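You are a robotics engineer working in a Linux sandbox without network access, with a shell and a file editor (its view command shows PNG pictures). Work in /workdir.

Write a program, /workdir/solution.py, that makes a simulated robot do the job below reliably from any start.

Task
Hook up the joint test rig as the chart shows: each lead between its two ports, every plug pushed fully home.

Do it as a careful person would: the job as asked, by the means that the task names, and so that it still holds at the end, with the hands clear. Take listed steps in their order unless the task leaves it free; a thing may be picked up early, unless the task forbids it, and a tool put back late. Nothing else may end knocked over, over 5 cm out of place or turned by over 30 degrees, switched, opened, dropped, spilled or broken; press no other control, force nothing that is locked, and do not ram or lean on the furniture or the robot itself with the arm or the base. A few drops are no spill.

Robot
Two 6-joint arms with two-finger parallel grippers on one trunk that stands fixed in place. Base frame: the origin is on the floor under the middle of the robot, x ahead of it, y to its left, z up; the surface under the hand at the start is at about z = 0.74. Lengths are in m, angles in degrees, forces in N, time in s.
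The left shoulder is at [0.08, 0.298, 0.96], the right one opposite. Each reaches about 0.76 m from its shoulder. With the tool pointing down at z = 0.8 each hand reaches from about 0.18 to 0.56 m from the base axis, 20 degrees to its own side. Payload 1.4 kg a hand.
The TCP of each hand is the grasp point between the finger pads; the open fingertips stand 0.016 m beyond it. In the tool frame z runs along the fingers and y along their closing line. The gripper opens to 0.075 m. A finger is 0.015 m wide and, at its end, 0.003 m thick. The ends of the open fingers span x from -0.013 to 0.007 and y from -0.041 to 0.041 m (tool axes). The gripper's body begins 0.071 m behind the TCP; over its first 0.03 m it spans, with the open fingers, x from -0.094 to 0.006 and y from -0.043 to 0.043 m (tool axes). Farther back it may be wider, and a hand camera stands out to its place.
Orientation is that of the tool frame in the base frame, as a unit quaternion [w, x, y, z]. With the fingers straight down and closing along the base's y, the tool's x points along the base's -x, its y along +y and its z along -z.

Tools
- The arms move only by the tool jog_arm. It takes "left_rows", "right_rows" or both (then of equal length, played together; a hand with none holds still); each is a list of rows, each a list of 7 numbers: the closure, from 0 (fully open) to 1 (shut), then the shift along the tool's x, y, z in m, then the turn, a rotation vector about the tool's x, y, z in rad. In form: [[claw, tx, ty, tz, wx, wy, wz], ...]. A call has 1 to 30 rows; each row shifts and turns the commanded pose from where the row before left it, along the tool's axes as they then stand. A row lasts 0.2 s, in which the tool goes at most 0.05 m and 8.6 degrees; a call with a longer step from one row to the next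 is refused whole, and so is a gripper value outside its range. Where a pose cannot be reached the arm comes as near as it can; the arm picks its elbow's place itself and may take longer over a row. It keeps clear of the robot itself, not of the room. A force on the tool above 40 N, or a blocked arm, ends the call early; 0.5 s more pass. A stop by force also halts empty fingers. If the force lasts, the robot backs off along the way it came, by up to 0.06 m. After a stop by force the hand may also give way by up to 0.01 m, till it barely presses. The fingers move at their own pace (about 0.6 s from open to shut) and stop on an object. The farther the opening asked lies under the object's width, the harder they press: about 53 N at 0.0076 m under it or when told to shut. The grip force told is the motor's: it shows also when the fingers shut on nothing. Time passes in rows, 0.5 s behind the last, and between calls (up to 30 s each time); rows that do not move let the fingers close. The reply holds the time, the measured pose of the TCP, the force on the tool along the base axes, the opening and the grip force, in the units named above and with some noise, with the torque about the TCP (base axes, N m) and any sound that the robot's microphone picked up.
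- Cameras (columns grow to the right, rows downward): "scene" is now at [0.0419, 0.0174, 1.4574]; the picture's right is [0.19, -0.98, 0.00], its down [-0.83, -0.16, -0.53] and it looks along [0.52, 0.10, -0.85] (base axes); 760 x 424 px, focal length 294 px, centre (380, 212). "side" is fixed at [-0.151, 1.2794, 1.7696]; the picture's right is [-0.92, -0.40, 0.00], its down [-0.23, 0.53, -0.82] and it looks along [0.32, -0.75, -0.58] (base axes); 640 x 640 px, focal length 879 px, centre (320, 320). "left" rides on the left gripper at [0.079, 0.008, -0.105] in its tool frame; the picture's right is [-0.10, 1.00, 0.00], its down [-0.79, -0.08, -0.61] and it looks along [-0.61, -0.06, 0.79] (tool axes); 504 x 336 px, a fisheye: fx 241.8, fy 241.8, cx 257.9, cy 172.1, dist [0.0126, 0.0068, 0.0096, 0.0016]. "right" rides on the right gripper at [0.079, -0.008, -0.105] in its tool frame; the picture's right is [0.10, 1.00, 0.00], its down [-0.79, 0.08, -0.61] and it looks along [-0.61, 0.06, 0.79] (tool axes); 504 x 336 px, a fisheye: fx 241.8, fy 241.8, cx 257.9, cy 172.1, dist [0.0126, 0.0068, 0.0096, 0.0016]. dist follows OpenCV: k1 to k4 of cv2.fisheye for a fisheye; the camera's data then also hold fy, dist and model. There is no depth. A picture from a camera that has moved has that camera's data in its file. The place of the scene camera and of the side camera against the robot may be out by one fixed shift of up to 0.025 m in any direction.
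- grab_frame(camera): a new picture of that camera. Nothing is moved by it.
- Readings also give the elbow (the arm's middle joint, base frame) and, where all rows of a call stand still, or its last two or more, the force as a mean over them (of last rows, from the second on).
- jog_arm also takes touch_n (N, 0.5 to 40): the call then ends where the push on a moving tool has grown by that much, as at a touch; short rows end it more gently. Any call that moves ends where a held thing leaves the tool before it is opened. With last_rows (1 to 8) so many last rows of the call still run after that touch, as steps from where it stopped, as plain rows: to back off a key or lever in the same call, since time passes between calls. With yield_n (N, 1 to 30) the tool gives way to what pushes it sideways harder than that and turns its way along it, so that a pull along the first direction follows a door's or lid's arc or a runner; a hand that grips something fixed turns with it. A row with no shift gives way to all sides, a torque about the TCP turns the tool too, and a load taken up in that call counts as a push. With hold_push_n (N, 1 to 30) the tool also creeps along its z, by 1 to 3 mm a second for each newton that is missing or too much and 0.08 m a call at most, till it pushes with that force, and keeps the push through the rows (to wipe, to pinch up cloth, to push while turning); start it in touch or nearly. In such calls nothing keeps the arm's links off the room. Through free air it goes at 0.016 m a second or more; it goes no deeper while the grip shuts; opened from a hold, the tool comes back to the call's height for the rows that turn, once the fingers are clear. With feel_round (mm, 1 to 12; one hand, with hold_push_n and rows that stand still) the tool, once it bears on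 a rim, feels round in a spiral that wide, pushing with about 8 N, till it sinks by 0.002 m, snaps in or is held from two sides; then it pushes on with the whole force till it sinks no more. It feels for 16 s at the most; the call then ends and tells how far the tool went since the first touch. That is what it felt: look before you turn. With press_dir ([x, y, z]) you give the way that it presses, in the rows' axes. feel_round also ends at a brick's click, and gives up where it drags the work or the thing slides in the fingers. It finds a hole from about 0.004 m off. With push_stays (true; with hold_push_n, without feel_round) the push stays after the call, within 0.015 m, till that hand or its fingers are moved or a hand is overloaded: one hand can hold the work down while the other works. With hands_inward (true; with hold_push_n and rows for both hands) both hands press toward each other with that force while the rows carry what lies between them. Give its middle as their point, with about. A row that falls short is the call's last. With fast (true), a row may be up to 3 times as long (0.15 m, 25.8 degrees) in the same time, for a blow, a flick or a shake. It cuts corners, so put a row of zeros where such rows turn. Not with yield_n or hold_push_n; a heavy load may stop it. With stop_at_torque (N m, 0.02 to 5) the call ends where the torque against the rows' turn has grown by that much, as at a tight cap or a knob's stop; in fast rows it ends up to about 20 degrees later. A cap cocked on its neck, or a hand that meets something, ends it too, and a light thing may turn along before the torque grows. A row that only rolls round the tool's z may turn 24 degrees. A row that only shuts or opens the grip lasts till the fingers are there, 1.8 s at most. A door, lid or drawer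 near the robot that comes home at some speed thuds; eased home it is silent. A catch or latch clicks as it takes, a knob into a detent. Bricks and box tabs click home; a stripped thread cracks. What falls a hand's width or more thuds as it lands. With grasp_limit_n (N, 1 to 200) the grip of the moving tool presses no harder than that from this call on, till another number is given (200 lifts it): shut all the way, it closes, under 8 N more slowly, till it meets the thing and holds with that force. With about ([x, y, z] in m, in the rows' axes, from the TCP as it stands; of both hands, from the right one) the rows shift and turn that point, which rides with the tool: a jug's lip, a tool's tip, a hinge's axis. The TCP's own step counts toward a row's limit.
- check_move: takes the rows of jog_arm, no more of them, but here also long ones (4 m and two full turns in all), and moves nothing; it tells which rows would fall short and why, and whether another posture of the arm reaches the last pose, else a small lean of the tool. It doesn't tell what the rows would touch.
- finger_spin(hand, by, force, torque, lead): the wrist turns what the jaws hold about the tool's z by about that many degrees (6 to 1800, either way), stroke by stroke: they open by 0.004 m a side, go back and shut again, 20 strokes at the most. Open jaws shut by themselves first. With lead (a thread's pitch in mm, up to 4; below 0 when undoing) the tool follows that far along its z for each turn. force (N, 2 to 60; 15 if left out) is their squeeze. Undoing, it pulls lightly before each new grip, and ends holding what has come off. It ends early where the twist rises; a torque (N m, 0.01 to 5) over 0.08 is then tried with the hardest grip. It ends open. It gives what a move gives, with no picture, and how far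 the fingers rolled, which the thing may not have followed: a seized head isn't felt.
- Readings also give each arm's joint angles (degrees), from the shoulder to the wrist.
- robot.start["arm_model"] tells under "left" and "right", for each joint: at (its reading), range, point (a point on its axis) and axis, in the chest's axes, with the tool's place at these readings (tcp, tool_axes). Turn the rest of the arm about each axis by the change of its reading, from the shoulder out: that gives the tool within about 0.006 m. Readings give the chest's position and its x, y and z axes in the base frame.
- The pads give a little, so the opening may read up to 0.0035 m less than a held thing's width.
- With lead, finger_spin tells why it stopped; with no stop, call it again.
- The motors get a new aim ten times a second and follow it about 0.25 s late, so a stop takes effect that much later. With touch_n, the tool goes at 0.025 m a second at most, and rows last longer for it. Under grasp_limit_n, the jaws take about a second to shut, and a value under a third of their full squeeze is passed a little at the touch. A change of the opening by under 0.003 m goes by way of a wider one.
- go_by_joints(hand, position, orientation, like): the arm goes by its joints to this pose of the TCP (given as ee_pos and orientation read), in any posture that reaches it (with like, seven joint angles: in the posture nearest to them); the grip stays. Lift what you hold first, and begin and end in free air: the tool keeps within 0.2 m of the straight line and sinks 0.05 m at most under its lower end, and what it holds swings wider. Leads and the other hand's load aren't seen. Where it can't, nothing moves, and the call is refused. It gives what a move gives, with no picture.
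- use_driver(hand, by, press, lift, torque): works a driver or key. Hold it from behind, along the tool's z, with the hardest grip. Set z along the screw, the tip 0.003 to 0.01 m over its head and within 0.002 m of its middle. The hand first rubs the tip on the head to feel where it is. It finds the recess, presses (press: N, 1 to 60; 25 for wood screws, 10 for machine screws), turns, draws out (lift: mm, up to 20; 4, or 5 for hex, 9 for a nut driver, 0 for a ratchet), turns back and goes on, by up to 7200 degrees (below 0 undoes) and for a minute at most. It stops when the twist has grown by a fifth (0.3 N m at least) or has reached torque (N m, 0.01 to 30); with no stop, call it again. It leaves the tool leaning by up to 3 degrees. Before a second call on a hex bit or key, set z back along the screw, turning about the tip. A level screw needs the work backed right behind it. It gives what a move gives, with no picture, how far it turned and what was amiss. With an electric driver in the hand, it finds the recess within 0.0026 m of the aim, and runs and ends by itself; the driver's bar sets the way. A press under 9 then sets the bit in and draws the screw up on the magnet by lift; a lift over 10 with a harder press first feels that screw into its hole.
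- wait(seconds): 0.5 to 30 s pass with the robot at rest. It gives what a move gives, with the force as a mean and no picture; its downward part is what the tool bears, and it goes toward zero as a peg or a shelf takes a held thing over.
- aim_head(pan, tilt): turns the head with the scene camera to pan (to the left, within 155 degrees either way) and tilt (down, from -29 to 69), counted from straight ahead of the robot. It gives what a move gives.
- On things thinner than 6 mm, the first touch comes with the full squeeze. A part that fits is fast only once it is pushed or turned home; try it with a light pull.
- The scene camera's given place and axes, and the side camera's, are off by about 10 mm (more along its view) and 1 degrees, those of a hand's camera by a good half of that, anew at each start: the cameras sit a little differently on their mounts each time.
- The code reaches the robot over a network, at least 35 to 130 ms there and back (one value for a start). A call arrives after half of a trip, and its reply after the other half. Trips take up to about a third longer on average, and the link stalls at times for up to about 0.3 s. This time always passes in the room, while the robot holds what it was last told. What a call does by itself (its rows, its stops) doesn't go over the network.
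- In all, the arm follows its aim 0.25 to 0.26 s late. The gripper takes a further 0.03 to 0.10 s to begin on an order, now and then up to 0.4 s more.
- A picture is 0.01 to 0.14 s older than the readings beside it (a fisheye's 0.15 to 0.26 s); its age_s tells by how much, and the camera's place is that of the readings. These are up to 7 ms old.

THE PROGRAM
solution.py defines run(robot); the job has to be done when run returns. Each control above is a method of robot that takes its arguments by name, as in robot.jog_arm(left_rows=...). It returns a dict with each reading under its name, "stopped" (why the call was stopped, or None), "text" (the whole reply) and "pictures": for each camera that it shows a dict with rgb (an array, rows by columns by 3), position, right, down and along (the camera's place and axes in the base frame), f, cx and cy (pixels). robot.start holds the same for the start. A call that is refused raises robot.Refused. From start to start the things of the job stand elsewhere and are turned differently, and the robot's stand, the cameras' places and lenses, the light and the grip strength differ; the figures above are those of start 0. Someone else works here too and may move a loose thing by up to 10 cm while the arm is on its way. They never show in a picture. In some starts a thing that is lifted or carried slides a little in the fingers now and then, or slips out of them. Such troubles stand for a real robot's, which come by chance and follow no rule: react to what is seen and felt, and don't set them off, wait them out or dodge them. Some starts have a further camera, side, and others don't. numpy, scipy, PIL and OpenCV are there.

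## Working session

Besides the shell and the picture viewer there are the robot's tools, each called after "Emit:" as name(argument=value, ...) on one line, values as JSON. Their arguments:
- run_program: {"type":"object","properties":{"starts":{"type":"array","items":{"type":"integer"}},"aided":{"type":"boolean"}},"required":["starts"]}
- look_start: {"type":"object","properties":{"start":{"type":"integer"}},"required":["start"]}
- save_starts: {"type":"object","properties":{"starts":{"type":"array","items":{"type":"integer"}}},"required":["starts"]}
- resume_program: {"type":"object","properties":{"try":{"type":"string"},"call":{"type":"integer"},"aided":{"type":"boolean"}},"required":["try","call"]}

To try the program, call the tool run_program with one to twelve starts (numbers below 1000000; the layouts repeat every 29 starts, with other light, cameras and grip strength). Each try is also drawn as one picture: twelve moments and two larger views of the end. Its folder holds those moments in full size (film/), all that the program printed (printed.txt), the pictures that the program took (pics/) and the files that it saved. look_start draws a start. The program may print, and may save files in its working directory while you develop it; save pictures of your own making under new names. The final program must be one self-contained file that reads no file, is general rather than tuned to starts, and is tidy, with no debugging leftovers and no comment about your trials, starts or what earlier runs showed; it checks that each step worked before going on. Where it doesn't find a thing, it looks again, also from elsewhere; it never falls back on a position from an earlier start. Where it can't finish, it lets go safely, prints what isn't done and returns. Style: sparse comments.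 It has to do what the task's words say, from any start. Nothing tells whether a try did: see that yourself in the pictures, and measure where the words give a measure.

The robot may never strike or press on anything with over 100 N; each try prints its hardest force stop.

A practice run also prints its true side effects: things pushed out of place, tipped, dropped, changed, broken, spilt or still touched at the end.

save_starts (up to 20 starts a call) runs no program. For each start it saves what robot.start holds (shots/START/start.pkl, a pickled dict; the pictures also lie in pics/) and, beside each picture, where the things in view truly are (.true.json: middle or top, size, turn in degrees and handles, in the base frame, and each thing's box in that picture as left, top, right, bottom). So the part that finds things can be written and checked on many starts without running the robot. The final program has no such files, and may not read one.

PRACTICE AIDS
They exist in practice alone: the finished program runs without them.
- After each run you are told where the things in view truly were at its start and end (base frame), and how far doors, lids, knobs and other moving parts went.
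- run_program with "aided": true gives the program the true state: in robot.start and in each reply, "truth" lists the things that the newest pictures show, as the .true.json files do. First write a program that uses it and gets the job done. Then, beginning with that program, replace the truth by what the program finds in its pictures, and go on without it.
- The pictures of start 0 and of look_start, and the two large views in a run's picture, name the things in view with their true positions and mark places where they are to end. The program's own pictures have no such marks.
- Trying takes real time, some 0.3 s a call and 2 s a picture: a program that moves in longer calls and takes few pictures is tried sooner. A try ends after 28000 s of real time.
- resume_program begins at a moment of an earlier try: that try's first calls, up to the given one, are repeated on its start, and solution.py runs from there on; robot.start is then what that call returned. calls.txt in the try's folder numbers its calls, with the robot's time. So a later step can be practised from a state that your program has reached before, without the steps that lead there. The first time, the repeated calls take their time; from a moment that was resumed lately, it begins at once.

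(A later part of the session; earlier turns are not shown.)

```bash
cd /workdir && cat src/h_job.py
```

```text
# ---------------------------------------------------------------- the job

PUSH_WAY = np.array([1, 0, -0.2])
ENTRY_OFFSETS = np.array([(0, 0, 0), (0, 0, 0), (0, 0, -1.5), (0, 0, 1.5), (0, 1.5, 0), (0, -1.5, 0)]) * MM
REMEMBERED = 0.62
MOST_STEPS, MOST_ATTEMPTS, MOST_RESTARTS = 18, 10, 3


def spread(x, y, z, roll, pitch, yaw):
    """A pose's covariance from its deviations in mm and degrees."""
    return np.diag([x * MM, y * MM, z * MM, roll * DEG, pitch * DEG, yaw * DEG]) ** 2


def raised(T, height):
    return pose((0, 0, height)) @ T


def tilt_of(tool):
    return np.arctan2(-tool[2, 0], -tool[2, 2])


def off_ray(picture, point, other):
    """How far other is from the camera's ray through point."""
    eye = picture.camera[:3, 3]
    return np.linalg.norm(np.cross(unit(point - eye), other - eye))


class Plug:
    """A loose plug, or something that looked like one."""

    def __init__(self, colour, place, belief=0):
        self.colour, self.pose, self.belief = colour, place, belief
        self.covariance = None
        self.anchored = True
        self.score, self.misses, self.failures = 0, 0, []

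    @property
    def middle(self):
        return body_middle(self.pose)

    @property
    def trust(self):
        return max(self.score, self.belief) - 0.25 * self.misses


class Job:
    def __init__(self, robot):
        self.robot = robot
        self.arms = [Arm(robot, 'left'), Arm(robot, 'right')]
        self.reaches = {}
        self.seated = set()
        self.plugs = []
        self.moves, self.attempts, self.restarts = (dict.fromkeys(CHART, 0) for _ in range(3))
        self.head, self.searched = None, False
        self.random = np.random.default_rng(0)

    # ------------------------------------------------------------ looking

    def locate_rig(self):
        for arm in self.arms:
            arm.park()
        for pan, tilt in ((0, 55), (0, 48), (12, 60), (-12, 52)):
            self.robot.aim_head(pan=pan, tilt=tilt)
            picture = Picture(self.robot.grab_frame(camera='scene')['pictures']['scene'])
            rig = find_rig(picture)
            if rig is not None:
                camera = inverse(rig) @ picture.given
                support, step, _ = fit_rig(picture, camera, spread(8, 8, 8, 1, 1, 1), np.zeros(6))
                log('head support', support)
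                if support > 0.4:
                    break
        else:
            raise Trouble('the rig was not found')
        self.head = camera @ small_pose(step)
        for arm in self.arms:
            arm.tracker = Tracker(arm.chain, rig)
            self.calibrate(arm)
            self.reaches[arm] = Reach(arm)

    def calibrate(self, arm):
        """Looks at the rig from a few sides, till the hand camera has pinned it down twice."""
        arm.set_opening(40 * MM)
        good = 0
        for x, y, z, tilt in ((-0.2, 0.1, 0.13, 15), (-0.12, 0.14, 0.1, 35), (-0.17, 0.04, 0.12, 25), (-0.15, 0.2, 0.15, 10)):
            arm.move(pose((x, y * arm.sign, z), hand_axes(0, tilt * DEG)), speed=0.22)
            good += arm.look(self.seated).support > 0
            if good == 2:
                break
        self.withdraw(arm)
        if not good:
            raise Trouble(f'the {arm.side} hand camera does not find the rig')

    def free_count(self, colour):
        return len(set(CHART[colour]) - self.seated)

    def register(self, picture, colour):
        """Adds the loose plugs of a colour that the picture shows to those that are known."""
        for score, place in find_plugs(picture, colour):
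            middle = body_middle(place)
            if any(off_ray(picture, middle, body_middle(pose(port_point(port)))) < 14 * MM for port in self.seated & set(CHART[colour])):
                continue
            plug = next((p for p in self.plugs if p.colour == colour and off_ray(picture, middle, p.middle) < 10 * MM), None)
            if plug is None:
                plug = Plug(colour, place)
                self.plugs.append(plug)
            elif score > 0.65 and abs(wrap(yaw_of(place) - yaw_of(plug.pose))) > 25 * DEG:
                plug.pose = place
            plug.score = max(plug.score, score)
            if picture.dist is not None and score > 0.5:
                plug.belief = max(plug.belief, score)

    def loose(self, colour):
        plugs = sorted((p for p in self.plugs if p.colour == colour and p.trust > 0.4), key=lambda p: -p.trust)
        return plugs[:self.free_count(colour)]

    def survey(self):
        scene = Picture(self.robot.grab_frame(camera='scene')['pictures']['scene'])
        scene.camera = self.head
        sort_colours(scene)
        self.plugs = [plug for plug in self.plugs if plug.belief or plug.misses]
        for plug in self.plugs:
            plug.score = 0
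        for colour in CHART:
            if self.free_count(colour):
                self.register(scene, colour)
        loose = [plug for colour in CHART for plug in self.loose(colour)]
        for plug in self.plugs:
            plug.belief = REMEMBERED * (plug in loose)
        note('survey', scene, loose=[(p.colour, p.pose) for p in loose], scores=' '.join(f'{p.colour[:3]}{p.score:.2f}' for p in loose if p.score < 0.7))
        return scene, loose

    def overlook(self, arm, point):
        """A picture of this place from as steeply above as the arm can manage."""
        radial = point - arm.shoulder()
        for tilt in range(0, 51, 5):
            axes = hand_axes(0.7 * np.arctan2(radial[1], radial[0]), tilt * DEG)
            eye, ray = axes @ arm.mount[:3, 3], axes @ (-0.3, 0, 1)
            tool = pose(point - ray * (point[2] - eye[2] - 0.11) / ray[2] - eye, axes)
            if clearance(tool, self.seated) > 15 * MM and arm.ease(tool) > 6 * DEG:
                break
        arm.set_opening(50 * MM)
        arm.move(tool, speed=0.2)
        return arm.look(self.seated)

    def search(self):
        """Goes over the table with the hand cameras, for plugs that the head does not see."""
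        for arm, spots in zip(self.arms, (((-0.1, 0.3), (-0.1, 0.15), (-0.1, 0), (-0.24, 0.15)), ((-0.1, -0.27), (-0.1, -0.12), (-0.24, -0.15)))):
            for x, y in spots:
                missing = [colour for colour in CHART if len(self.loose(colour)) < self.free_count(colour)]
                if missing:
                    picture = self.overlook(arm, np.array([x, y, HALF_WIDTH]))
                    note('search', picture)
                    for colour in missing:
                        self.register(picture, colour)
            self.withdraw(arm)

    def inspect(self):
        """Checks the seated plugs from close by; one that is not fully home counts as loose again."""
        for arm, ports in zip(self.arms, ((('MOTOR', 'ENCODER', 'BRAKE'), ('X1', 'X2', 'X3')), (('STOP', 'SUPPLY'), ('X4', 'X5')))):
            for group in ports:
                picture = self.overlook(arm, np.mean([port_point(port) for port in group], axis=0) - (0.05, 0, 0))
                for port in self.seated & set(group) if picture.support else ():
                    plug = Plug(LEAD_OF[port], pose(port_point(port)))
                    plug.covariance = spread(5, 0.7, 0.7, 10, 2, 3)
                    seen = self.refit(picture, plug, wide=True)
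                    log('  inspect', port, seen, round(plug.pose[0, 3] / MM, 1), round(score_plug(picture, plug.colour, plug.pose[None])[0], 2))
                    if seen and plug.pose[0, 3] < -4 * MM:
                        plug.belief = 1
                        self.plugs.append(plug)
                        self.seated.remove(port)
                    elif not seen and score_plug(picture, plug.colour, plug.pose[None])[0] < 0.15:
                        self.seated.remove(port)
            self.withdraw(arm)

    def refit(self, picture, plug, wide=False):
        start = search_plug(picture, plug.colour, plug.pose, plug.covariance, self.random) if wide else plug.pose
        T = inverse(picture.camera)
        view, covariance, body, relief = fit_plug(picture, plug.colour, T @ plug.pose, plug.covariance, T @ start)
        note('sight', picture, plug.colour, view, body=body, relief=relief, plug=picture.camera @ view)
        if body + 0.4 * relief < 0.6:
            return False
        plug.pose, plug.anchored = picture.camera @ view, picture.support > 0
        plug.covariance = covariance + spread(0.6, 0.6, 0.6, 0.7, 0.7, 0.7)
        return True

    def first_sight(self, arm, plug):
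        """Finds the plug anew from above; gives the cables round it."""
        picture = self.overlook(arm, plug.middle)
        score, place = seek_plug(picture, plug.colour, plug.middle)
        if score < 0.45:
            note('lost', picture, score=score)
            plug.misses += 1
            self.register(picture, plug.colour)
            raise Trouble('the plug is not where it was')
        ray = place[:3, :3].T @ unit(picture.camera[:3, 3] - body_middle(place))
        plug.pose, plug.covariance = place, spread(2, 2, 1, 6, 10, 5)
        plug.covariance[:3, :3] += np.outer(ray, ray) * (6 * MM) ** 2
        plug.anchored = picture.support > 0
        self.refit(picture, plug)
        plug.covariance = plug.covariance + spread(1.5, 1.5, 1.5, 2, 3, 1.5)
        return cables_near(picture, plug.colour, plug.pose)

    def next_sight(self, arm, plug, wide=False):
        picture = arm.look(self.seated)
        if not plug.anchored or not picture.support:
            plug.covariance = plug.covariance + spread(2, 2, 2, 0, 0, 1)
        if not plug.anchored:
            plug.pose = picture.camera @ inverse(picture.expected) @ plug.pose
        for growth in (1, 10, None):
            if self.refit(picture, plug, wide or growth != 1):
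                return
            if growth:
                plug.covariance = plug.covariance + growth * spread(3, 3, 3, 5, 8, 5)
        raise Trouble('the plug was lost from sight')

    def measure_grip(self, arm, colour, held, fresh=False):
        """The plug's pose in the hand and in the rig frame."""
        picture = arm.look(self.seated)
        view = inverse(arm.mount) @ held
        marks = Marks()
        add_border(marks, picture, colour, BLACK, view, relief_outline(inverse(view)[:3, 3]), 3)
        if fresh or len(marks.points) < 6 or np.median(np.abs(marks.errors(picture, view))) > 0.6:
            near, far = spread(0.6, 0.5, 0.7, 0.5, 2, 0.5) * (1 + 2 * fresh), spread(4, 0.5, 2.5, 0.5, 10, 0.5)
            for prior, least in ((near, 0.15), (far, 0.35)):
                found = search_plug(picture, colour, picture.camera @ view, far, self.random) if prior is far else picture.camera @ view
                fitted, _, body, relief = fit_plug(picture, colour, view, prior, inverse(picture.camera) @ found)
                note('refit', picture, colour, fitted, body=body, relief=relief, change=inverse(view) @ fitted)
                if relief > 0.7 and body > least or body > 0.6:
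                    view = fitted
                    break
            else:
                if not fresh:
                    raise Trouble('the plug has slipped')
        note('held', picture, colour, view, held=GRIPS[0].tool @ arm.mount @ view, plug=picture.camera @ view)
        return arm.mount @ view, picture.camera @ view

    # ------------------------------------------------------------ handling

    def choose_grip(self, arm, plug, cables, port):
        def cost(grip):
            extra = DETOUR if not grip.inserts else room_cost(pose(port_point(port)) @ grip.tool, ())
            return grip_cost(arm, plug, grip, self.seated) + grip.clutter(cables) + min(extra, DETOUR)

        grip = min(GRIPS, key=cost)
        log('  grip', GRIPS.index(grip), round(cost(grip), 2), np.round(grip.covered(cables), 2))
        if cost(grip) == np.inf:
            raise Trouble('this hand cannot get at the plug')
        return grip

    def fetch(self, arm, plug, port):
        """Takes the plug; gives the grip and the plug's pose in the hand."""
        plug.failures.append((arm, None))
        cables = np.max(list(self.first_sight(arm, plug).values()), axis=0)
        grip = self.choose_grip(arm, plug, cables, port)
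        plug.failures[-1] = arm, grip

        def goal(height):
            return raised(grip.on(plug.pose), height * MM + max(0, HALF_WIDTH - plug.middle[2]) * plug.anchored)

        # A cable along the plug's top is pushed off by coming down with shut fingers and opening them there.
        parting = not grip.tail and grip.covered(cables)[0] > 0.2
        arm.set_opening(3 * MM if parting else grip.opening)
        arm.move(goal(95), goal(58), speed=0.15)
        self.next_sight(arm, plug, wide=True)
        if reach_cost(arm, goal(0), self.seated) == np.inf:
            raise Trouble('the plug lies otherwise')
        arm.move(goal(24), speed=0.08)
        self.next_sight(arm, plug)
        for height in (18, 13.5, 13) if parting else (17,):
            arm.creep(goal(height))
        arm.set_opening(grip.opening)
        for height in (13, 13, 9, 6) if parting else (11, 6):
            arm.creep(goal(height))
        self.next_sight(arm, plug)
        for height in (3, 0.7, 0, 0, 0):
            arm.creep(goal(height))
            error = rotation([0, 0, -yaw_of(plug.pose)]) @ (arm.tool() - goal(0))[:3, 3]
            log('  creep', height, error / MM)
            if height < 1 and np.all(np.abs(error) < np.array([2, 3, 1.2]) * MM):
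                break
        if error[2] > 4.5 * MM:
            raise Trouble('the fingers rest on something')
        held = inverse(arm.tool()) @ plug.pose
        arm.grip(0)
        log('  width', arm.opening / MM)
        if not grip.widths[0] < arm.opening < grip.widths[1]:
            raise Trouble(f'the fingers shut to {arm.opening / MM:.1f} mm')
        nose = unit(held[:3, 0] * (1, 0, 1))
        side = np.array([0, np.sign(grip.axes[1, 1]), 0])
        return grip, pose(held[:3, 3] * (1, 0, 1), np.column_stack([nose, side, np.cross(nose, side)]))

    def lift_off(self, arm, held, height):
        """Hand poses that bring the held plug to this height, clear of the rig."""
        first = arm.tool()
        x, _, z = (first @ held)[:3, 3]
        second = raised(first, np.clip(height - z, 0, 20 * MM))
        if x > -25 * MM or clearance(second, self.seated) < min(clearance(first, self.seated), 5 * MM):
            second = pose((-25 * MM, 0, 3 * MM)) @ first
        return second, pose((min(0, -50 * MM - x), 0, height - z)) @ first

    def carry(self, arm, held, goal, height):
        """Takes the hand to goal, with the plug passing at this height."""
        x, _, z = (goal @ held)[:3, 3]
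        arm.move(*self.lift_off(arm, held, height), pose((min(0, -50 * MM - x), 0, height - z)) @ goal, goal, speed=0.08)

    def aloft(self, arm, held, x, y, z, yaw, pitch):
        """The hand's pose that holds the plug so, turned and shifted toward the shoulder as far as the arm needs."""
        radial = np.array([x, y, z]) - arm.shoulder()
        turn = np.clip(np.arctan2(radial[1], radial[0]), -30 * DEG, 30 * DEG) - yaw
        for step in range(30):
            tool = pitched(x, y - np.sign(radial[1]) * 0.01 * max(step - 6, 0), z, yaw + turn * min(step / 6, 1), pitch) @ inverse(held)
            if arm.ease(tool) > 8 * DEG:
                return tool
        raise Trouble('out of reach')

    def draw_out(self, arm, held, end, y, side, inward):
        """Lifts a lead till its other end, which lies at end, hangs free, and lays it down again as a U.

        The held plug comes down at y and the other one further inward; side is 1 if the left one is held."""
        here = arm.tool() @ held
        top = np.clip(end[0] + 0.04, -0.13, HANG_X), np.clip(end[1], here[1, 3] - 0.1, here[1, 3] + 0.1)
        hang = HANG_X, y - side * inward
        at = functools.partial(self.aloft, arm, held)
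        arm.move(*self.lift_off(arm, held, 0.09), at(-0.12, (here[1, 3] + top[1]) / 2, 0.25, yaw_of(here) / 2, 30 * DEG),
                 at(*top, 0.4, 0, 50 * DEG), speed=0.09)
        arm.glide(at(*top, HANG_Z, 0, HANG_PITCH), 0.06)
        peek('top')
        arm.glide(at(*hang, HANG_Z, 0, HANG_PITCH), 0.08)
        peek('hang')
        arm.move(at(*hang, 0.43, 0, HANG_PITCH), speed=0.02)
        peek('down')
        arm.move(at(-0.105, y - 0.2 * side * inward, 0.3, side * 20 * DEG, 20 * DEG), at(-0.1, y + 0.01 * side, 0.15, side * 20 * DEG, 0),
                 at(-0.07, y, 0.07, 0, 0), speed=0.08)

    def choose_place(self, arm, held, costs):
        """The hand's pose that lays the held plug at the cheapest of PLACES that it can reach."""
        def resting(middle, yaw):
            tool = lying(middle, yaw) @ inverse(held)
            tool = tool @ pose(axes=rotation([0, tilt_of(tool) - np.clip(tilt_of(tool), 0, 45 * DEG), 0]))
            lowest = min(apply(tool @ held, [(0, 0, 0), (-BODY_LENGTH, 0, 0)])[:, 2].min() - HALF_WIDTH,
                         apply(tool, HAND_POINTS)[:, 2].min() - 2 * MM)
            return raised(tool, -lowest)

        here = arm.tool() @ held
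        best = np.inf, resting((min(body_middle(here)[0], -0.075), body_middle(here)[1], HALF_WIDTH), yaw_of(here))
        costs = costs + np.minimum(self.reaches[arm].places, 3)
        options = sorted((cost + abs(yaw) / 40, index, yaw) for index, cost in enumerate(costs) for yaw in (0, 30, -30, 60, -60, 90, -90))
        for cost, index, yaw in options[:600]:
            if cost > best[0]:
                break
            tool = resting(PLACES[index], yaw * DEG)
            best = min(best, (cost + reach_cost(arm, tool, self.seated), tool), key=lambda option: option[0])
        return best[1]

    def lay_down(self, arm, plug, held, tool, lowest):
        log('  lay down at', fmt(tool @ held))
        height = np.interp(np.linalg.norm((tool - arm.tool())[:2, 3]), (0.04, 0.12), (lowest, 2 * lowest))
        self.carry(arm, held, raised(tool, 0.6 * lowest), height)
        arm.move(raised(tool, 4 * MM), speed=0.025)
        self.plugs.append(Plug(plug.colour, tool @ held, REMEMBERED))
        arm.grip(38 * MM)
        arm.move(raised(arm.tool(), 20 * MM), speed=0.05)
        arm.set_opening(65 * MM)

    def withdraw(self, arm):
        """Lets go of whatever the hand holds and takes the arm out of the head's view."""
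        for back in (1, 0, 2):
            try:
                if arm.opening < 25 * MM and arm.claw > 0.97:
                    arm.grip(arm.opening + 14 * MM)
                tool = arm.tool()
                if not arm.parked and tool[2, 3] < 0.2:
                    arm.move(pose((-8 * MM * back, 0, 30 * MM)) @ tool,
                             pose((-30 * MM * back, 0, max(0.17 - tool[2, 3], 0.04))) @ tool, strict=False)
                if not arm.parked:
                    arm.park()
                return
            except Trouble as trouble:
                log('TROUBLE withdrawing', trouble)

    def push(self, arm, held, place, forces):
        """Commands that keep the held plug level at place while it pushes with each of these forces."""
        return [arm.pressing(pose(place) @ inverse(held), force * PUSH_WAY, place + (6 * MM, 0, 0)) for force in forces]

    def inserts(self, arm, held, port):
        tool = pose(port_point(port)) @ inverse(held)
        return 20 * DEG < tilt_of(tool) < 51 * DEG and tool[1, 1] > 0 and clearance(tool, self.seated) > -MM and arm.ease(tool) > DEG

    def enter(self, arm, colour, held, mouth):
        """Feeds the nose into a port, on a line along which the shoulder keeps turning one way; gives held and the depth."""
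        radial = mouth - arm.shoulder()
        angle = np.arctan2(radial[1], radial[0])
        way = np.array([1, -np.copysign(np.tan(max(0, 20 * DEG - abs(angle))), angle), 0])

        def goal(depth):
            return pose(mouth + depth * MM * way - (NOSE_LENGTH, 0, 0)) @ inverse(held)

        arm.move(goal(-24), speed=0.05)
        for depth in (-18, -14, -10):
            arm.creep(goal(depth))
        held, _ = self.measure_grip(arm, colour, held)
        for depth in (-7, -4, -2):
            arm.creep(goal(depth))
        log('  before', ((arm.tool() @ held)[:3, 3] - mouth) / MM)
        arm.creep(goal(2), 0.5)
        log('  land', ((arm.tool() @ held)[:3, 3] - mouth) / MM)
        arm.play([q + arm.lag for q in self.push(arm, held, mouth - (8 * MM, 0, 0), (1, 2, 3, 4, 5))])
        arm.shake(self.push(arm, held, mouth - (6 * MM, 0, 0), (5, 6, 7, 7, 7)))
        held, place = self.measure_grip(arm, colour, held)
        return held, place[0, 3]

    def push_home(self, arm, colour, held, port, forces):
        """Pushes till the plug snaps in, then tries it with a light pull; True if it holds."""
        home = port_point(port) - (1.5 * MM, 0, 0)
        snaps = arm.sounds.count('snap')
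        for most in forces:
            arm.play(self.push(arm, held, home, np.r_[np.linspace(8, most, 5), [most] * 5, np.linspace(most, 0, 7)]))
            snapped = arm.sounds.count('snap') > snaps
            log('  push', most, snapped)
            if snapped:
                break
        arm.play(self.push(arm, held, home, (-2, -4, -5, -5, -5, -5)))
        if self.measure_grip(arm, colour, held)[1][0, 3] < (-5.5 if snapped else -2) * MM:
            return False
        self.seated.add(port)
        arm.play(self.push(arm, held, home, (0, 4, 8, 12, 12, 12, 8, 4, 0)))
        return True

    def insert(self, arm, colour, held, port):
        held, _ = self.measure_grip(arm, colour, held)
        for offset in ENTRY_OFFSETS:
            if not self.inserts(arm, held, port):
                raise Trouble('the plug sits askew in the fingers')
            mouth = port_point(port) + offset
            held, depth = self.enter(arm, colour, held, mouth)
            if depth > -10.2 * MM and self.push_home(arm, colour, held, port, (21, 25, 30) if depth > -8.3 * MM else (21,)):
                return
            arm.play(self.push(arm, held, mouth - (15 * MM, 0, 0), (2, 0, -2, -3, -1, 0)))
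            if depth < -10.2 * MM:
                held = pose(-np.clip(depth + NOSE_LENGTH - 0.3 * MM, -2 * MM, 2 * MM) * unit(held[:3, 3] - arm.mount[:3, 3])) @ held
        raise Trouble('the plug does not enter')

    def unplug(self, arm, held, port):
        for most in (15, 22, 30):
            arm.play(self.push(arm, held, port_point(port) - (10 * MM, 0, 0), -np.r_[np.linspace(0, most, 8), [most] * 3]))
            log('  pull', most, fmt(arm.tool() @ held))
            if (arm.tool() @ held)[0, 3] < -NOSE_LENGTH:
                arm.aim, arm.sounds = arm.q, ''
                return
        arm.play(self.push(arm, held, port_point(port), (-15, -5, 0, 8, 12, 12, 6, 0)))
        raise Trouble('the plug does not come out')

    def deliver(self, plan, arm, plug, held, port):
        """Puts the held plug into its port, or else its whole lead within the other hand's reach; False if it does neither."""
        held, _ = self.measure_grip(arm, plug.colour, held, fresh=True)
        inside = np.linalg.norm(plug.pose[:3, 3] - port_point(port)) < NOSE_LENGTH
        if inside and self.push_home(arm, plug.colour, held, port, (21, 25, 30)):
            return True
        front = pose(port_point(port) - (40 * MM, 0, 0)) @ inverse(held)
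        if self.free_count(plug.colour) == 2:
            end = (plan.partner(plug) or plug).middle
            cost, inward = plan.landing(arm, port, plan.connected)
            if cost == np.inf or not self.inserts(arm, held, port):
                tool = self.choose_place(arm, held, plan.place_costs(plug, port, True))
                self.draw_out(arm, held, end, (tool @ held)[1, 3], side_of(port), 0.09)
                self.lay_down(arm, plug, held, tool, 40 * MM)
                return True
            self.draw_out(arm, held, end, PORTS[port], side_of(port), inward)
            arm.move(front, speed=0.08)
        elif self.inserts(arm, held, port):
            self.carry(arm, held, front, np.interp(abs(plug.pose[1, 3] - PORTS[port]), (0.03, 0.12), (0.06, 0.1)))
        else:
            return False
        self.insert(arm, plug.colour, held, port)
        return True

    def handle(self, plan, arm, plug, port, socket):
        """Takes a plug, from the mat or out of a socket, to a port; failing that, lays it down where that will be easier."""
        self.seated.discard(socket)
        try:
            grip, held = self.fetch(arm, plug, port)
            if socket:
                self.unplug(arm, held, socket)
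                plug.pose = arm.tool() @ held
        except Trouble:
            self.seated.update([socket] if socket else [])
            raise
        self.plugs = [other for other in self.plugs if other.colour != plug.colour]
        self.moves[plug.colour] += 1
        self.searched = False
        try:
            if grip.inserts and self.deliver(plan, arm, plug, held, port):
                return
        except Trouble as trouble:
            log('  giving up:', trouble)
            if port in self.seated or arm.opening < 2 * MM or arm.claw < 1:
                return
        tool = self.choose_place(arm, held, plan.place_costs(plug, port, False))
        self.lay_down(arm, plug, held, tool, (18 if grip.tail else 40) * MM)

    def start_over(self, plan, lead):
        """The step that pulls a lead's one seated plug, so as to lift the lead out anew; it tries the ports in turn."""
        socket = next(port for port in CHART[lead] if port in self.seated)
        self.restarts[lead] += 1
        self.attempts[lead] = 0
        port = socket if self.restarts[lead] % 2 else plan.free_ports(lead)[0]
        arm = min(self.arms, key=lambda arm: self.reaches[arm].ports[socket] + min(plan.landing(arm, port, plan.connected)[0], 5))
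        return arm, Plug(lead, pose(port_point(socket))), port, socket

    def next_step(self, plan):
        """(arm, plug, port, the socket that the plug is in), or None. A lead that has been begun is finished first."""
        begun = [lead for lead in CHART if self.free_count(lead) == 1]
        log('  order', round(float(plan.rest(plan.connected)[0]), 1), ' '.join(plan.rest(plan.connected)[1]))
        for lead in begun + plan.rest(plan.connected)[1]:
            cost, step = plan.first_step(lead, plan.connected)
            if lead in begun and (cost == np.inf or self.attempts[lead] > 3) and self.restarts[lead] < MOST_RESTARTS:
                return self.start_over(plan, lead)
            if cost < np.inf and self.attempts[lead] < MOST_ATTEMPTS:
                return *step, None
        return None

    def step(self):
        """Does the next thing; False if there is nothing to be done."""
        scene, loose = self.survey()
        if len(loose) + len(self.seated) < len(PORTS) and not self.searched:
            self.searched = True
            self.search()
            return True
        plan = Plan(self.reaches, scene, loose, self.seated, self.moves)
        step = self.next_step(plan)
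        if step is None:
            return False
        arm, plug, port, _ = step
        log(arm.side, plug.colour, port, fmt(plug.pose))
        self.attempts[plug.colour] += 1
        try:
            self.handle(plan, *step)
        except Trouble as trouble:
            log('TROUBLE', str(trouble)[:70])
        if port in self.seated:
            self.attempts[plug.colour] = 0
        self.withdraw(arm)
        return True

    def work(self):
        self.locate_rig()
        for _ in range(MOST_STEPS):
            if len(self.seated) == len(PORTS) or any('pop' in arm.sounds for arm in self.arms):
                self.inspect()
                for arm in self.arms:
                    arm.sounds = ''
            if len(self.seated) == len(PORTS) or not self.step():
                break
        self.survey()
        print('seated', len(self.seated), 'missing', set(PORTS) - self.seated)


def run(robot):
    Job(robot).work()
```

```bash
cd /workdir && cat src/b_rig.py src/c_fingers.py src/d_plugs.py
```

```text
# ---------------------------------------------------------------- the rig
# Rig frame: origin at the foot of the drive's face, x into the rig, y to the left, z up.

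PORT_Z, FOOT_Z = 35 * MM, 1.7 * MM
PORTS = {'MOTOR': 0.265, 'ENCODER': 0.22, 'BRAKE': 0.175, 'X1': 0.088, 'X2': 0.044, 'X3': 0.0,
         'X4': -0.044, 'X5': -0.088, 'STOP': -0.1802, 'SUPPLY': -0.281}
CHART = {'orange': ('X1', 'MOTOR'), 'green': ('X2', 'ENCODER'), 'grey': ('X3', 'BRAKE'),
         'yellow': ('X4', 'STOP'), 'blue': ('X5', 'SUPPLY')}
LEAD_OF = {port: colour for colour, ports in CHART.items() for port in ports}
HOLES = {'orange': (6.0, 6.0), 'green': (6.5, 4.5), 'grey': (4.5, 4.5), 'yellow': (4.5, 4.5), 'blue': (4.5, 4.5)}
LABEL_OFFSET = np.array([0, 3.5, 20.2]) * MM

# Units as (middle y, width, depth, height, colour).
UNITS = [(0.22, 0.143, 0.080, 0.0637, (165, 162, 158)), (0.0, 0.227, 0.080, 0.0632, (42, 44, 48)),
         (-0.18, 0.066, 0.066, 0.0638, (150, 122, 25)), (-0.2805, 0.079, 0.078, 0.0697, (105, 113, 118))]
MAT_COLOUR = (86, 105, 115)
BUTTON = np.array([0.034, -0.18, 0.084])

# What the hands keep clear of, as boxes (lowest corner, highest corner): units, motor, fins, button, chart.
BULK = [((0, y - width / 2, 0), (depth, y + width / 2, height)) for y, width, depth, height, _ in UNITS] + [
    ((0.008, 0.17, 0), (0.075, 0.275, 0.125)), ((0.025, -0.11, 0), (0.08, 0.11, 0.082)),
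    ((0.005, -0.21, 0), (0.06, -0.15, 0.098)), ((0.11, -0.5, 0), (0.3, 0.5, 0.3))]


def port_point(name):
    return np.array([0, PORTS[name], PORT_Z])


def rig_edges():
    points, ways = [], []
    for y, width, depth, height, _ in UNITS:
        left, right = y + width / 2, y - width / 2
        lines = [((0, left, FOOT_Z), (0, right, FOOT_Z))]
        for side in (left, right):
            corners = [(0, side, FOOT_Z), (0, side, height), (depth, side, height), (depth, side, FOOT_Z)]
            lines += zip(corners, corners[1:] + corners[:1])
        for a, b in lines:
            p, w = along_line(a, b, 5 * MM, 5 * MM)
            points.append(p)
            ways.append(w)
    return np.vstack(points), np.vstack(ways)


RIG_EDGES = rig_edges()


def cast_on_rig(origin, rays):
    """Index of the unit that each ray meets first (len(UNITS) for none), and how far it goes."""
    found, nearest = np.full(len(rays), len(UNITS)), np.full(len(rays), np.inf)
    rays = np.where(np.abs(rays) < 1e-9, 1e-9, rays)
    for index, (y, width, depth, height, _) in enumerate(UNITS):
        a = (np.array([0, y - width / 2, FOOT_Z]) - origin) / rays
        b = (np.array([depth, y + width / 2, height]) - origin) / rays
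        enter, leave = np.minimum(a, b).max(1), np.maximum(a, b).min(1)
        hit = (enter < leave) & (enter > 0) & (enter < nearest)
        found[hit], nearest[hit] = index, enter[hit]
    return found, nearest


def rig_outline(picture, camera):
    """The rig's edges that show a change of colour from this camera pose."""
    points, ways = RIG_EDGES
    T = inverse(camera)
    pixels, normals = picture.normals(apply(T, points), ways @ T[:3, :3].T)
    sides = [cast_on_rig(camera[:3, 3], picture.rays(pixels + k * normals) @ camera[:3, :3].T) for k in (-1.5, 1.5)]
    distance = np.linalg.norm(points - camera[:3, 3], axis=1)
    keep = (sides[0][0] != sides[1][0]) & (np.minimum(sides[0][1], sides[1][1]) > distance - 8 * MM)
    colours = np.log(np.array([u[4] for u in UNITS] + [MAT_COLOUR]) + 20.0)
    return points[keep], ways[keep], (colours[sides[1][0]] - colours[sides[0][0]])[keep]


def face_pattern(kind, name, y, z):
    """Brightness of a port or of its label's X, at offsets in mm from its middle."""
    if kind == 'label':
        stroke = np.minimum(np.abs(y * 0.8 - z * 0.6), np.abs(y * 0.8 + z * 0.6))
        return np.clip(1.3 - stroke, 0, 1) * np.clip(4.6 - np.abs(z), 0, 1)
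    half_width, half_height = HOLES[LEAD_OF[name]]
    if half_width == half_height:
        outside = np.hypot(y, z) - half_width
    else:
        outside = np.maximum(np.abs(y) - half_width, np.abs(z) - half_height)
    if name.startswith('X'):
        return np.exp(-0.5 * ((outside - 0.4) / 0.6) ** 2) - 0.3 * np.clip(-outside, 0, 1)
    return np.clip(outside + 0.5, 0, 1)


def seek_on_face(picture, camera, kind, name, reach):
    """Finds a port or a label within reach (pixels) of its expected place: (model point, found point, match)."""
    middle = port_point(name) + (LABEL_OFFSET if kind == 'label' else 0)
    T = inverse(camera)
    probe = picture.project(apply(T, middle + np.array([[0, 0, 0], [0, MM, 0], [0, 0, MM]])))
    scale = np.linalg.norm(probe[1:] - probe[0], axis=1)
    if scale.min() < 0.3:
        return None
    half = np.array([4.5, 6.0]) if kind == 'label' else np.array(HOLES[LEAD_OF[name]]) + 3
    size, margin = np.round(2 * half).astype(int), np.ceil(2 * reach / scale).astype(int) + 1
    y, z = np.meshgrid(*[np.arange(-n, n + 1) / 2 for n in size + margin])
    pixels = picture.project(apply(T, middle + MM * np.stack([0 * y, y, z], -1)))
    inner = (slice(margin[1], -margin[1]), slice(margin[0], -margin[0]))
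    if picture.is_free(pixels[inner]).mean() < 0.9:
        return None
    pattern = face_pattern(kind, name, y, z).astype(np.float32)
    pattern = cv2.GaussianBlur(pattern, (0, 0), sigmaX=1.8 / scale[0], sigmaY=1.8 / scale[1])[inner]
    match = cv2.matchTemplate(picture.sample(pixels).mean(2), pattern, cv2.TM_CCOEFF_NORMED)
    row, column = np.unravel_index(np.argmax(match), match.shape)
    if not (0 < row < match.shape[0] - 1 and 0 < column < match.shape[1] - 1):
        return None
    shift = [(a - c) / min(2 * (a - 2 * b + c), -1e-9)
             for a, b, c in (match[row, column - 1:column + 2], match[row - 1:row + 2, column])]
    offset = (np.array([column, row]) + shift - margin) / 2
    return middle, middle + MM * np.r_[0, offset], match[row, column]


def rig_marks(picture, camera, taken, reach):
    marks = Marks()
    T = inverse(camera)
    points, ways, contrast = rig_outline(picture, camera)
    marks.add_edges(picture, T, points, ways, contrast, reach, 2.0)
    marks.sought = 0.45 * picture.is_free(picture.project(apply(T, points))).sum()
    features = [('port', name) for name in PORTS if name not in taken]
    features += [('label', name) for name in PORTS if name.startswith('X')]
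    for kind, name in features:
        found = seek_on_face(picture, camera, kind, name, reach)
        if found and found[2] > 0.65:
            sigma = 0.3 if kind == 'port' else 0.5
            marks.add([found[0]] * 2, [picture.project(apply(T, found[1]))] * 2, np.eye(2), sigma)
            marks.sought += 2 / sigma
    return marks


def score_rig(picture, cameras, width=2.5):
    """How well the rig's outline fits under each of several like camera poses."""
    points, ways, contrast = rig_outline(picture, cameras[0])
    T = inverse(cameras[0])
    _, normals = picture.normals(apply(T, points), ways @ T[:3, :3].T)
    pixels = picture.project((points - cameras[:, None, :3, 3]) @ cameras[:, :3, :3])
    change = np.subtract(*[picture.sample(pixels + k * normals, picture.soft) for k in (width, -width)])
    size = np.linalg.norm(contrast, axis=1)
    fit = 1 - np.linalg.norm(change - 0.8 * contrast, axis=2) / (0.8 * size)
    upright = np.where(np.abs(ways[:, 1]) < 0.5, 1.0, 0.5)
    return (np.clip(fit, 0, 1) * np.minimum(size, 1) * upright * picture.is_free(pixels)).sum(1)


def search_rig(picture, camera, prior, random):
    """A coarse change of the camera's pose, drawn from the covariance prior, under which the rig fits."""
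    best = np.zeros((15, 6))
    for scale, count, width in ((1.3, 140, 8), (0.5, 60, 6), (0.3, 50, 4), (0.15, 40, 3), (0.08, 30, 2.5)):
        steps = np.repeat(best, count, axis=0) + scale * random.multivariate_normal(np.zeros(6), prior, 15 * count)
        steps = np.vstack([best, steps])
        best = steps[np.argsort(-score_rig(picture, camera @ small_poses(steps), width))[:15]]
    return best[0]


def fit_rig(picture, camera, prior, x, taken=()):
    """Refines x, a change of the camera's pose in its own axes: (share of the rig that fits, x, its covariance)."""
    def model(step):
        return inverse(camera @ small_pose(step))

    for reach, cutoff in ((8, 10.0), (6, 7.0), (4, 4.0), (2.5, 2.0), (2, 1.5)):
        marks = rig_marks(picture, camera @ small_pose(x), taken, reach)
        x, covariance = marks.solve(picture, model, x, prior, cutoff)
    good = np.abs(marks.errors(picture, model(x))) < 1.2
    return np.sum(good / marks.sigmas) / max(marks.sought, 40), x, covariance


def find_rig(picture):
    """The rig's pose in the base frame from a head picture, starting from its red button; None if not seen."""
    red, green, blue = np.moveaxis(picture.rgb, 2, 0)
    count, _, stats, middles = cv2.connectedComponentsWithStats(
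        ((red > 1.7 * green + 10) & (red > 1.7 * blue + 10)).astype(np.uint8))
    best = (0, None)
    shifts = small_poses(np.array([(x, y, 0, 0, 0, 0) for x in range(-15, 16, 5) for y in (-5, 0, 5)]) * MM)
    for index in np.argsort(-stats[1:, cv2.CC_STAT_AREA])[:10] + 1:
        ray = picture.given[:3, :3] @ picture.rays(middles[index])
        if ray[2] > -0.2:
            continue
        button = picture.given[:3, 3] + ray * (TABLE_Z + BUTTON[2] - picture.given[2, 3]) / ray[2]
        for yaw in np.arange(-40, 41, 2) * DEG:
            rigs = flat_pose(*(button - rotation([0, 0, yaw]) @ BUTTON), yaw) @ shifts
            scores = score_rig(picture, np.linalg.inv(rigs) @ picture.given)
            if scores.max() > best[0]:
                best = (scores.max(), rigs[np.argmax(scores)])
    return best[1] if best[0] > 15 else None


# ---------------------------------------------------------------- the fingers, as the hand camera sees them

FINGER_LEVELS = np.array([14.5, 2.5, -9.5, -21.5, -33.5]) * MM
FINGER_BACK = 6.25 * MM
FINGER_THICKNESS = np.array([2.45, 4.7, 6.6, 10.9, 16.1]) * MM
FINGER_FRONT = np.array([-5.2, -16.1, -24.1, -31.5, -39.5]) * MM


def finger_corners(opening, sign):
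    inner = sign * opening / 2
    back = [(FINGER_BACK, inner + sign * t, z) for t, z in zip(FINGER_THICKNESS, FINGER_LEVELS)]
    front = [(x, inner, z) for x, z in zip(FINGER_FRONT, FINGER_LEVELS)]
    return np.array(back[::-1] + [(FINGER_BACK, inner, FINGER_LEVELS[0])] + front)


def fit_mount(picture, mount, opening):
    """The camera's true pose on the tool, from the outline of the open fingers, and the share of it that was met."""
    points, ways = [], []
    for sign in (1, -1):
        corners = finger_corners(opening, sign)
        for a, b in zip(corners, corners[1:]):
            p, w = along_line(a, b, 3 * MM, 0.8 * MM)
            points.append(p)
            ways.append(sign * w)
    points, ways = np.vstack(points), np.vstack(ways)

    def model(x):
        return inverse(pose(x[:3]) @ mount @ pose(axes=rotation(x[3:])))

    T = inverse(mount)
    _, normals = picture.normals(apply(T, points), ways @ T[:3, :3].T)
    shifts = np.array(list(itertools.product(np.arange(-15, 15.1, 1.5) * MM, repeat=3)))
    pixels = picture.project(apply(T, points - shifts[:, None]))
    bright = np.log(picture.rgb.mean(2) + 20)
    step = picture.sample(pixels - 2 * normals, bright) - picture.sample(pixels + 2 * normals, bright)
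    score = np.clip(step, 0, 0.5).sum(1) - 0.1 * np.sum((shifts / (4 * MM)) ** 2, axis=1)
    x = np.r_[shifts[np.argmax(score)], 0, 0, 0]
    for reach in (5, 3, 2):
        marks = Marks()
        marks.add_edges(picture, model(x), points, ways, -np.ones((len(points), 3)), reach, 0.4, 0.15)
        x, _ = marks.solve(picture, model, x, np.diag([4.5 * MM] * 3 + [0.45 * DEG] * 3) ** 2, 0.8 * reach)
    return inverse(model(x)), np.sum(np.abs(marks.errors(picture, model(x))) < 0.8) / len(points)


def gripper_mask(picture, mount, opening):
    mask = np.zeros_like(picture.free)
    parts = [np.array([(x, y, -49 * MM) for x in np.linspace(-95, 8, 9) * MM
                       for y in np.linspace(-1, 1, 7) * (opening / 2 + 22 * MM)]
                      + [(8 * MM, y, -85 * MM) for y in (-0.05, 0, 0.05)])]
    for sign in (1, -1):
        corners = finger_corners(opening, sign)
        base = np.array([(FINGER_BACK, sign * (opening / 2 + 21 * MM), z) for z in (-45 * MM, -62 * MM)])
        parts += [np.vstack([corners[1:8], corners[1] * (1, 0, 1) + (0, sign * opening / 2, 0)]),
                  np.vstack([base, corners[:2], corners[7:], (-60 * MM, sign * opening / 2, -49 * MM)])]
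    for part in parts:
        hull = cv2.convexHull(np.round(picture.project(apply(inverse(mount), part))).astype(np.int32))
        cv2.fillConvexPoly(mask, hull, 1)
    return mask


# ---------------------------------------------------------------- plugs and cables
# Plug frame: origin in the middle of the body's front face, x along the nose, z up.

BODY_LENGTH, HALF_WIDTH, NOSE_LENGTH, RELIEF_RADIUS = 31 * MM, 8.35 * MM, 12 * MM, 3.9 * MM
LEAD_COLOURS = {'orange': (190, 108, 26), 'green': (48, 110, 62), 'grey': (128, 132, 141),
                'yellow': (170, 146, 28), 'blue': (40, 100, 166)}
BODY = np.array([(x, a * (HALF_WIDTH - inset - cut_y), b * (HALF_WIDTH - inset - cut_z))
                 for x, inset in ((0, 1.3 * MM), (-MM, 0), (-28.3 * MM, 0), (-BODY_LENGTH, 2.2 * MM))
                 for a in (1, -1) for b in (1, -1) for cut_y, cut_z in ((0, 2.4 * MM), (2.4 * MM, 0))])
OWN, OTHERS, BLACK, BRIGHT = range(4)
# Points on the body's top, on the strain relief, round it, on the cable and ahead of the nose.
PROBES = [np.array(group) * MM for group in (
    [(x, 0, 6) for x in (-6, -12, -18, -24)], [(x, 0, 0) for x in (-34, -36, -38)], [(-38, -11, 0), (-38, 11, 0), (-50, 0, 0)],
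    [(x, 0, -1) for x in (-46, -49)], [(x, 0, 0) for x in (18, 22, 26)])]
MIDDLE = pose((-BODY_LENGTH / 2, 0, 0))
MAT_POINTS = np.array([(x, y, 0) for x in np.arange(-0.28, -0.01, 0.006) for y in np.arange(-0.28, 0.38, 0.006)])


def chroma(rgb):
    rgb = np.asarray(rgb, np.float32)
    return np.stack([rgb[..., 0] - rgb[..., 1], rgb[..., 2] - rgb[..., 1]], -1) / (rgb.sum(-1, keepdims=True) + 30)


def sort_colours(picture):
    """Gives the picture a map for each lead's colour and one for black, all judged against the mat."""
    pixels = picture.project(apply(inverse(picture.camera), MAT_POINTS))
    seen = picture.sample(pixels)[picture.is_free(pixels)]
    mat = np.array(MAT_COLOUR, np.float32)
    if len(seen) > 30:
        likely = np.linalg.norm(chroma(seen) - chroma(mat), axis=1) < 0.07
        mat = np.median(seen[likely], axis=0) if likely.sum() > 20 else mat
    balanced = picture.rgb * (np.array(MAT_COLOUR, np.float32) / mat)
    tint = chroma(balanced) - chroma(MAT_COLOUR)
    bright = balanced.mean(2) / np.mean(MAT_COLOUR)
    picture.layers = {}
    picture.maps = {'black': np.clip((0.65 - balanced.max(2) / max(MAT_COLOUR)) / 0.25, 0, 1)}
    for colour, rgb in LEAD_COLOURS.items():
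        way = chroma(rgb) - chroma(MAT_COLOUR)
        share = tint @ way / (way @ way)
        aside = np.linalg.norm(tint - share[..., None] * way, axis=2)
        if colour == 'grey':
            match = np.clip(3 - share, 0, 1) * np.clip(2 - aside / 0.03, 0, 1) * np.clip((bright - 0.45) / 0.2, 0, 1)
        else:
            match = np.clip(2 - aside / (0.02 + 0.06 * np.abs(share)), 0, 1)
        picture.maps[colour] = (np.clip(2 * share - 0.4, 0, 1) * match).astype(np.float32)
    # Where orange or yellow blends into the mat it passes through grey.
    warm = cv2.dilate(picture.maps['orange'] + picture.maps['yellow'], np.ones((5, 5), np.uint8))
    picture.maps['grey'] *= np.clip(1 - 2 * warm, 0, 1)
    picture.maps['orange'] *= 1 - picture.maps['yellow']
    if picture.dist is None:
        for low, high in BULK[:-1]:
            corners = picture.project(apply(inverse(picture.camera), list(itertools.product(*zip(low, high)))))
            for name in picture.maps:
                if name == 'black' or low[0] > 0:
                    cv2.fillConvexPoly(picture.maps[name], cv2.convexHull(np.round(corners).astype(np.int32)), 0)


def plug_outline(eye, spacing=2 * MM):
    """Points and directions round the body's silhouette, seen from eye (in the plug's frame)."""
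    view = unit(BODY.mean(0) - eye)
    across = unit(np.cross(view, [0.3, 0.5, 0.8]))
    rays = BODY - eye
    flat = np.column_stack([rays @ across, rays @ np.cross(view, across)]) / (rays @ view)[:, None]
    corners = BODY[cv2.convexHull((1e3 * flat).astype(np.float32), clockwise=False, returnPoints=False)[:, 0]]
    sides = np.roll(corners, -1, axis=0) - corners
    lengths = np.linalg.norm(np.cross(sides, view), axis=1)
    ends = np.cumsum(lengths)
    along = np.arange(spacing / 2, ends[-1], spacing)
    index = np.searchsorted(ends, along)
    return corners[index] + sides[index] * (1 - (ends[index] - along) / lengths[index])[:, None], unit(sides[index])


def layers(picture, colour):
    """Four maps in one: this lead, the other leads, black, and the log of brightness."""
    if colour not in picture.layers:
        others = np.max([picture.maps[name] for name in LEAD_COLOURS if name != colour], axis=0)
        picture.layers[colour] = np.dstack([picture.maps[colour], others, picture.maps['black'], np.log(picture.rgb.mean(2) + 20)])
    return picture.layers[colour]


def score_plug(picture, colour, plugs):
    """How much like a plug the picture is at each of several like poses (in the rig frame); 1 at best."""
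    views = inverse(picture.camera) @ plugs
    eye = inverse(views[0])[:3, 3]
    points, ways = plug_outline(eye, 3 * MM)
    outward = unit(np.cross(ways, points - eye)) * max(1.5 * MM, 1.5 * np.linalg.norm(eye) / picture.focal[0])
    groups = [points - outward, points + outward, points + 3 * outward, *PROBES]
    pixels = picture.project(np.vstack(groups) @ np.swapaxes(views[:, :3, :3], 1, 2) + views[:, None, :3, 3])
    values = picture.sample(pixels, layers(picture, colour))
    values[~picture.is_free(pixels), :3] = (0, 1, 0)
    inner, outer, far, top, relief, beside, cable, ahead = np.split(values, np.cumsum([len(g) for g in groups[:-1]]), axis=1)

    def differs(a, b):
        return np.clip(np.abs(a[..., BRIGHT] - b[..., BRIGHT]) / 0.12 - 0.4, 0, 1)

    own, hidden = np.concatenate([inner, top, top], axis=1)[..., [OWN, OTHERS]].mean(1).T
    body = own + 0.7 * np.minimum(hidden, np.minimum(own, 1 - own))
    # On a ground of the plug's own tint, a step in brightness has to do as its border.
    spill = outer[..., OWN] * (1 - far[..., OWN] * differs(inner, outer))
    dark = np.maximum(relief[..., BLACK].mean(1) - beside[..., BLACK].mean(1),
                      0.4 * (relief[..., OTHERS] * (1 - relief[..., OWN])).mean(1))
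    tail = 0.8 * dark + 0.2 * cable[..., OWN].mean(1)
    if colour != 'grey':
        return (body - spill.mean(1)) * (0.55 + 0.45 * tail)
    # The metal nose is grey too, and so are the stripes on the mat.
    stripe = (ahead[..., OWN] * (1 - differs(ahead, top[:, :3]))).mean(1)
    sides = (points[:, 0] < -2 * MM) | (np.abs(points[:, 1]) > 5 * MM)
    return (body - spill[:, sides].mean(1) - 0.3 * stripe) * (0.42 + 0.58 * tail)


def seek_plug(picture, colour, point, pivot=-BODY_LENGTH / 2, shifts=(0, -3, 3, -6, 6, -9, 9)):
    """The best level plug of this colour that has x = pivot on its axis near point: (score, pose)."""
    def best_of(point, yaws, shifts):
        offsets = np.array(list(itertools.product(shifts, repeat=2))) * MM
        found = []
        for yaw in yaws:
            plugs = np.tile(flat_pose(*point, yaw) @ pose((-pivot, 0, 0)), (len(offsets), 1, 1))
            plugs[:, :2, 3] += offsets
            scores = score_plug(picture, colour, plugs)
            found.append((scores.max(), plugs[np.argmax(scores)]))
        return max(found, key=lambda item: item[0])

    score, plug = best_of(point, np.arange(0, 360, 15) * DEG, shifts)
    if score < 0.25:
        return score, plug
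    return best_of(apply(plug, (pivot, 0, 0)), yaw_of(plug) + np.arange(-12, 13, 4) * DEG, (0, -1, 1, -2, 2, -3, 3))


def search_plug(picture, colour, plug, covariance, random):
    """The likeliest pose near plug, whose shift and turn about its middle have this covariance."""
    information = np.linalg.inv(covariance)
    best, top = np.zeros(6), -1
    for scale in (1.2, 0.5, 0.2):
        batches = best + scale * random.multivariate_normal(np.zeros(6), covariance, (30, 60))
        batches[:, :, 3:] = batches[:, :1, 3:]
        batches[0] = best + (batches[0] - batches[0, 0])
        for steps in batches:
            scores = score_plug(picture, colour, plug @ MIDDLE @ small_poses(steps) @ inverse(MIDDLE))
            scores -= 0.008 * np.einsum('ni,ij,nj->n', steps, information, steps)
            if scores.max() > top:
                best, top = steps[np.argmax(scores)], scores.max()
    return plug @ MIDDLE @ small_pose(best) @ inverse(MIDDLE)


def body_middle(plug):
    return (plug @ MIDDLE)[:3, 3]


def find_plugs(picture, colour):
    """All that might be lying plugs of a colour in the picture, as (score, pose), the best first."""
    x, y = np.meshgrid(np.arange(-0.32, -0.005, 2 * MM), np.arange(-0.42, 0.48, 2 * MM), indexing='ij')
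    grid = np.stack([x, y, np.full_like(x, HALF_WIDTH)], -1)
    pixels = picture.project(apply(inverse(picture.camera), grid))
    own, _, black, _ = cv2.split(picture.sample(pixels, layers(picture, colour)) * picture.is_free(pixels)[..., None])

    def blur(image, sigma):
        return cv2.GaussianBlur(image, (0, 0), sigma)

    def peaks(image, least):
        found = np.argwhere((image == cv2.dilate(image, np.ones((9, 9)))) & (image > least))
        return [grid[tuple(peak)] for peak in sorted(found, key=lambda peak: -image[tuple(peak)])[:7]]

    found = [seek_plug(picture, colour, point) for point in peaks(blur(own, 3) - 0.7 * blur(own, 9), 0.25)]
    reliefs = (blur(black, 1.2) - 2 * blur(black, 5)) * np.minimum(5 * blur(own, 5), 1)
    found += [seek_plug(picture, colour, point, -BODY_LENGTH - 5 * MM, (0, -2, 2)) for point in peaks(reliefs, 0.12)]
    plugs = []
    for score, plug in sorted(found, key=lambda item: -item[0]):
        if score > 0.35 and all(np.linalg.norm(body_middle(plug) - body_middle(p)) > 16 * MM for _, p in plugs):
            plugs.append((score, plug))
    return plugs


def relief_outline(eye):
    """The arc where the black strain relief stands out against the body's rear face; none from the front."""
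    if eye[0] > -BODY_LENGTH - 0.25 * np.linalg.norm(eye):
        return np.zeros((0, 3)), np.zeros((0, 3))
    angles = np.arctan2(eye[2], eye[1]) + np.linspace(-65, 65, 9) * DEG
    ring = np.column_stack([0 * angles, np.cos(angles), np.sin(angles)])
    return RELIEF_RADIUS * ring - (BODY_LENGTH, 0, 0), np.cross([1, 0, 0], ring)


def add_border(marks, picture, colour, layer, view, outline, reach):
    """Marks where one of a lead's layers falls off, near an outline at the pose view (in the camera's frame).

    Gives how many points of the outline are not hidden."""
    points, ways = outline
    if not len(points):
        return 0
    pixels, normals = picture.normals(apply(view, points), ways @ view[:3, :3].T)
    offsets = np.arange(-reach - 2, reach + 2.1, 0.5)
    values = picture.sample(pixels[:, None] + offsets[:, None] * normals[:, None], layers(picture, colour))
    share, bright = values[..., layer], values[..., BRIGHT]
    ground = picture.sample(pixels + (reach + 5) * normals, layers(picture, colour))[:, layer, None] * (layer == OWN)
    step = np.clip(np.abs(bright[:, :-6] - bright[:, 6:]) / 0.25, 0, 0.8)
    fall = cv2.blur(share[:, :-6] - share[:, 6:] * (1 - ground * step), (3, 1))
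    best = np.argmax(fall * np.exp(-0.5 * (offsets[3:-3] / (1.5 * reach)) ** 2), axis=1)
    strength = fall[np.arange(len(best)), best]
    cables = np.max([picture.maps[name] for name in LEAD_COLOURS if name not in (colour, 'grey')], axis=0)
    shown = (picture.sample(pixels - 1.5 * normals, cables) < 0.5) & picture.is_free(pixels)
    pixels = pixels + offsets[3:-3][best, None] * normals
    profile = picture.sample(pixels[:, None] + np.arange(-2.5, 2.6, 0.5)[:, None] * normals[:, None])
    change = profile[:, 0] - profile[:, -1]
    size = np.linalg.norm(change, axis=1)
    share = np.einsum('nsc,nc->ns', profile - profile[:, -1:], change) / np.maximum(size, 1)[:, None] ** 2
    pixels = pixels + (0.5 * np.clip(share, 0, 1).sum(1) - 2.75)[:, None] * normals
    keep = (strength > 0.4) & (size > 10) & shown & picture.is_free(pixels)
    marks.add(points[keep], pixels[keep], normals[keep], 0.6 + 15 / size[keep])
    return shown.sum()


def fit_plug(picture, colour, view, prior, start=None, reaches=(4, 2.5, 1.5)):
    """Refines a plug's pose in the camera's frame; prior is the covariance of its shift and turn about its middle.

    Gives the pose, its covariance, and the shares of the body's and of the relief's outline that were met."""
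    def model(step):
        return view @ MIDDLE @ small_pose(step) @ inverse(MIDDLE)

    x = np.zeros(6) if start is None else pose_step(inverse(view @ MIDDLE) @ start @ MIDDLE)
    for reach in reaches:
        marks, eye = Marks(), inverse(model(x))[:3, 3]
        body = plug_outline(eye, 1.5 * MM)
        shown = add_border(marks, picture, colour, OWN, model(x), body, reach)
        count = len(marks.points)
        add_border(marks, picture, colour, BLACK, model(x), relief_outline(eye), reach)
        x, covariance = marks.solve(picture, model, x, prior, 1.2 * reach, swell=0.3)
    met = np.abs(marks.errors(picture, model(x))) < 1
    return model(x), covariance, met[:count].sum() / max(shown, 0.6 * len(body[0])), met[count:].sum() / 9
```

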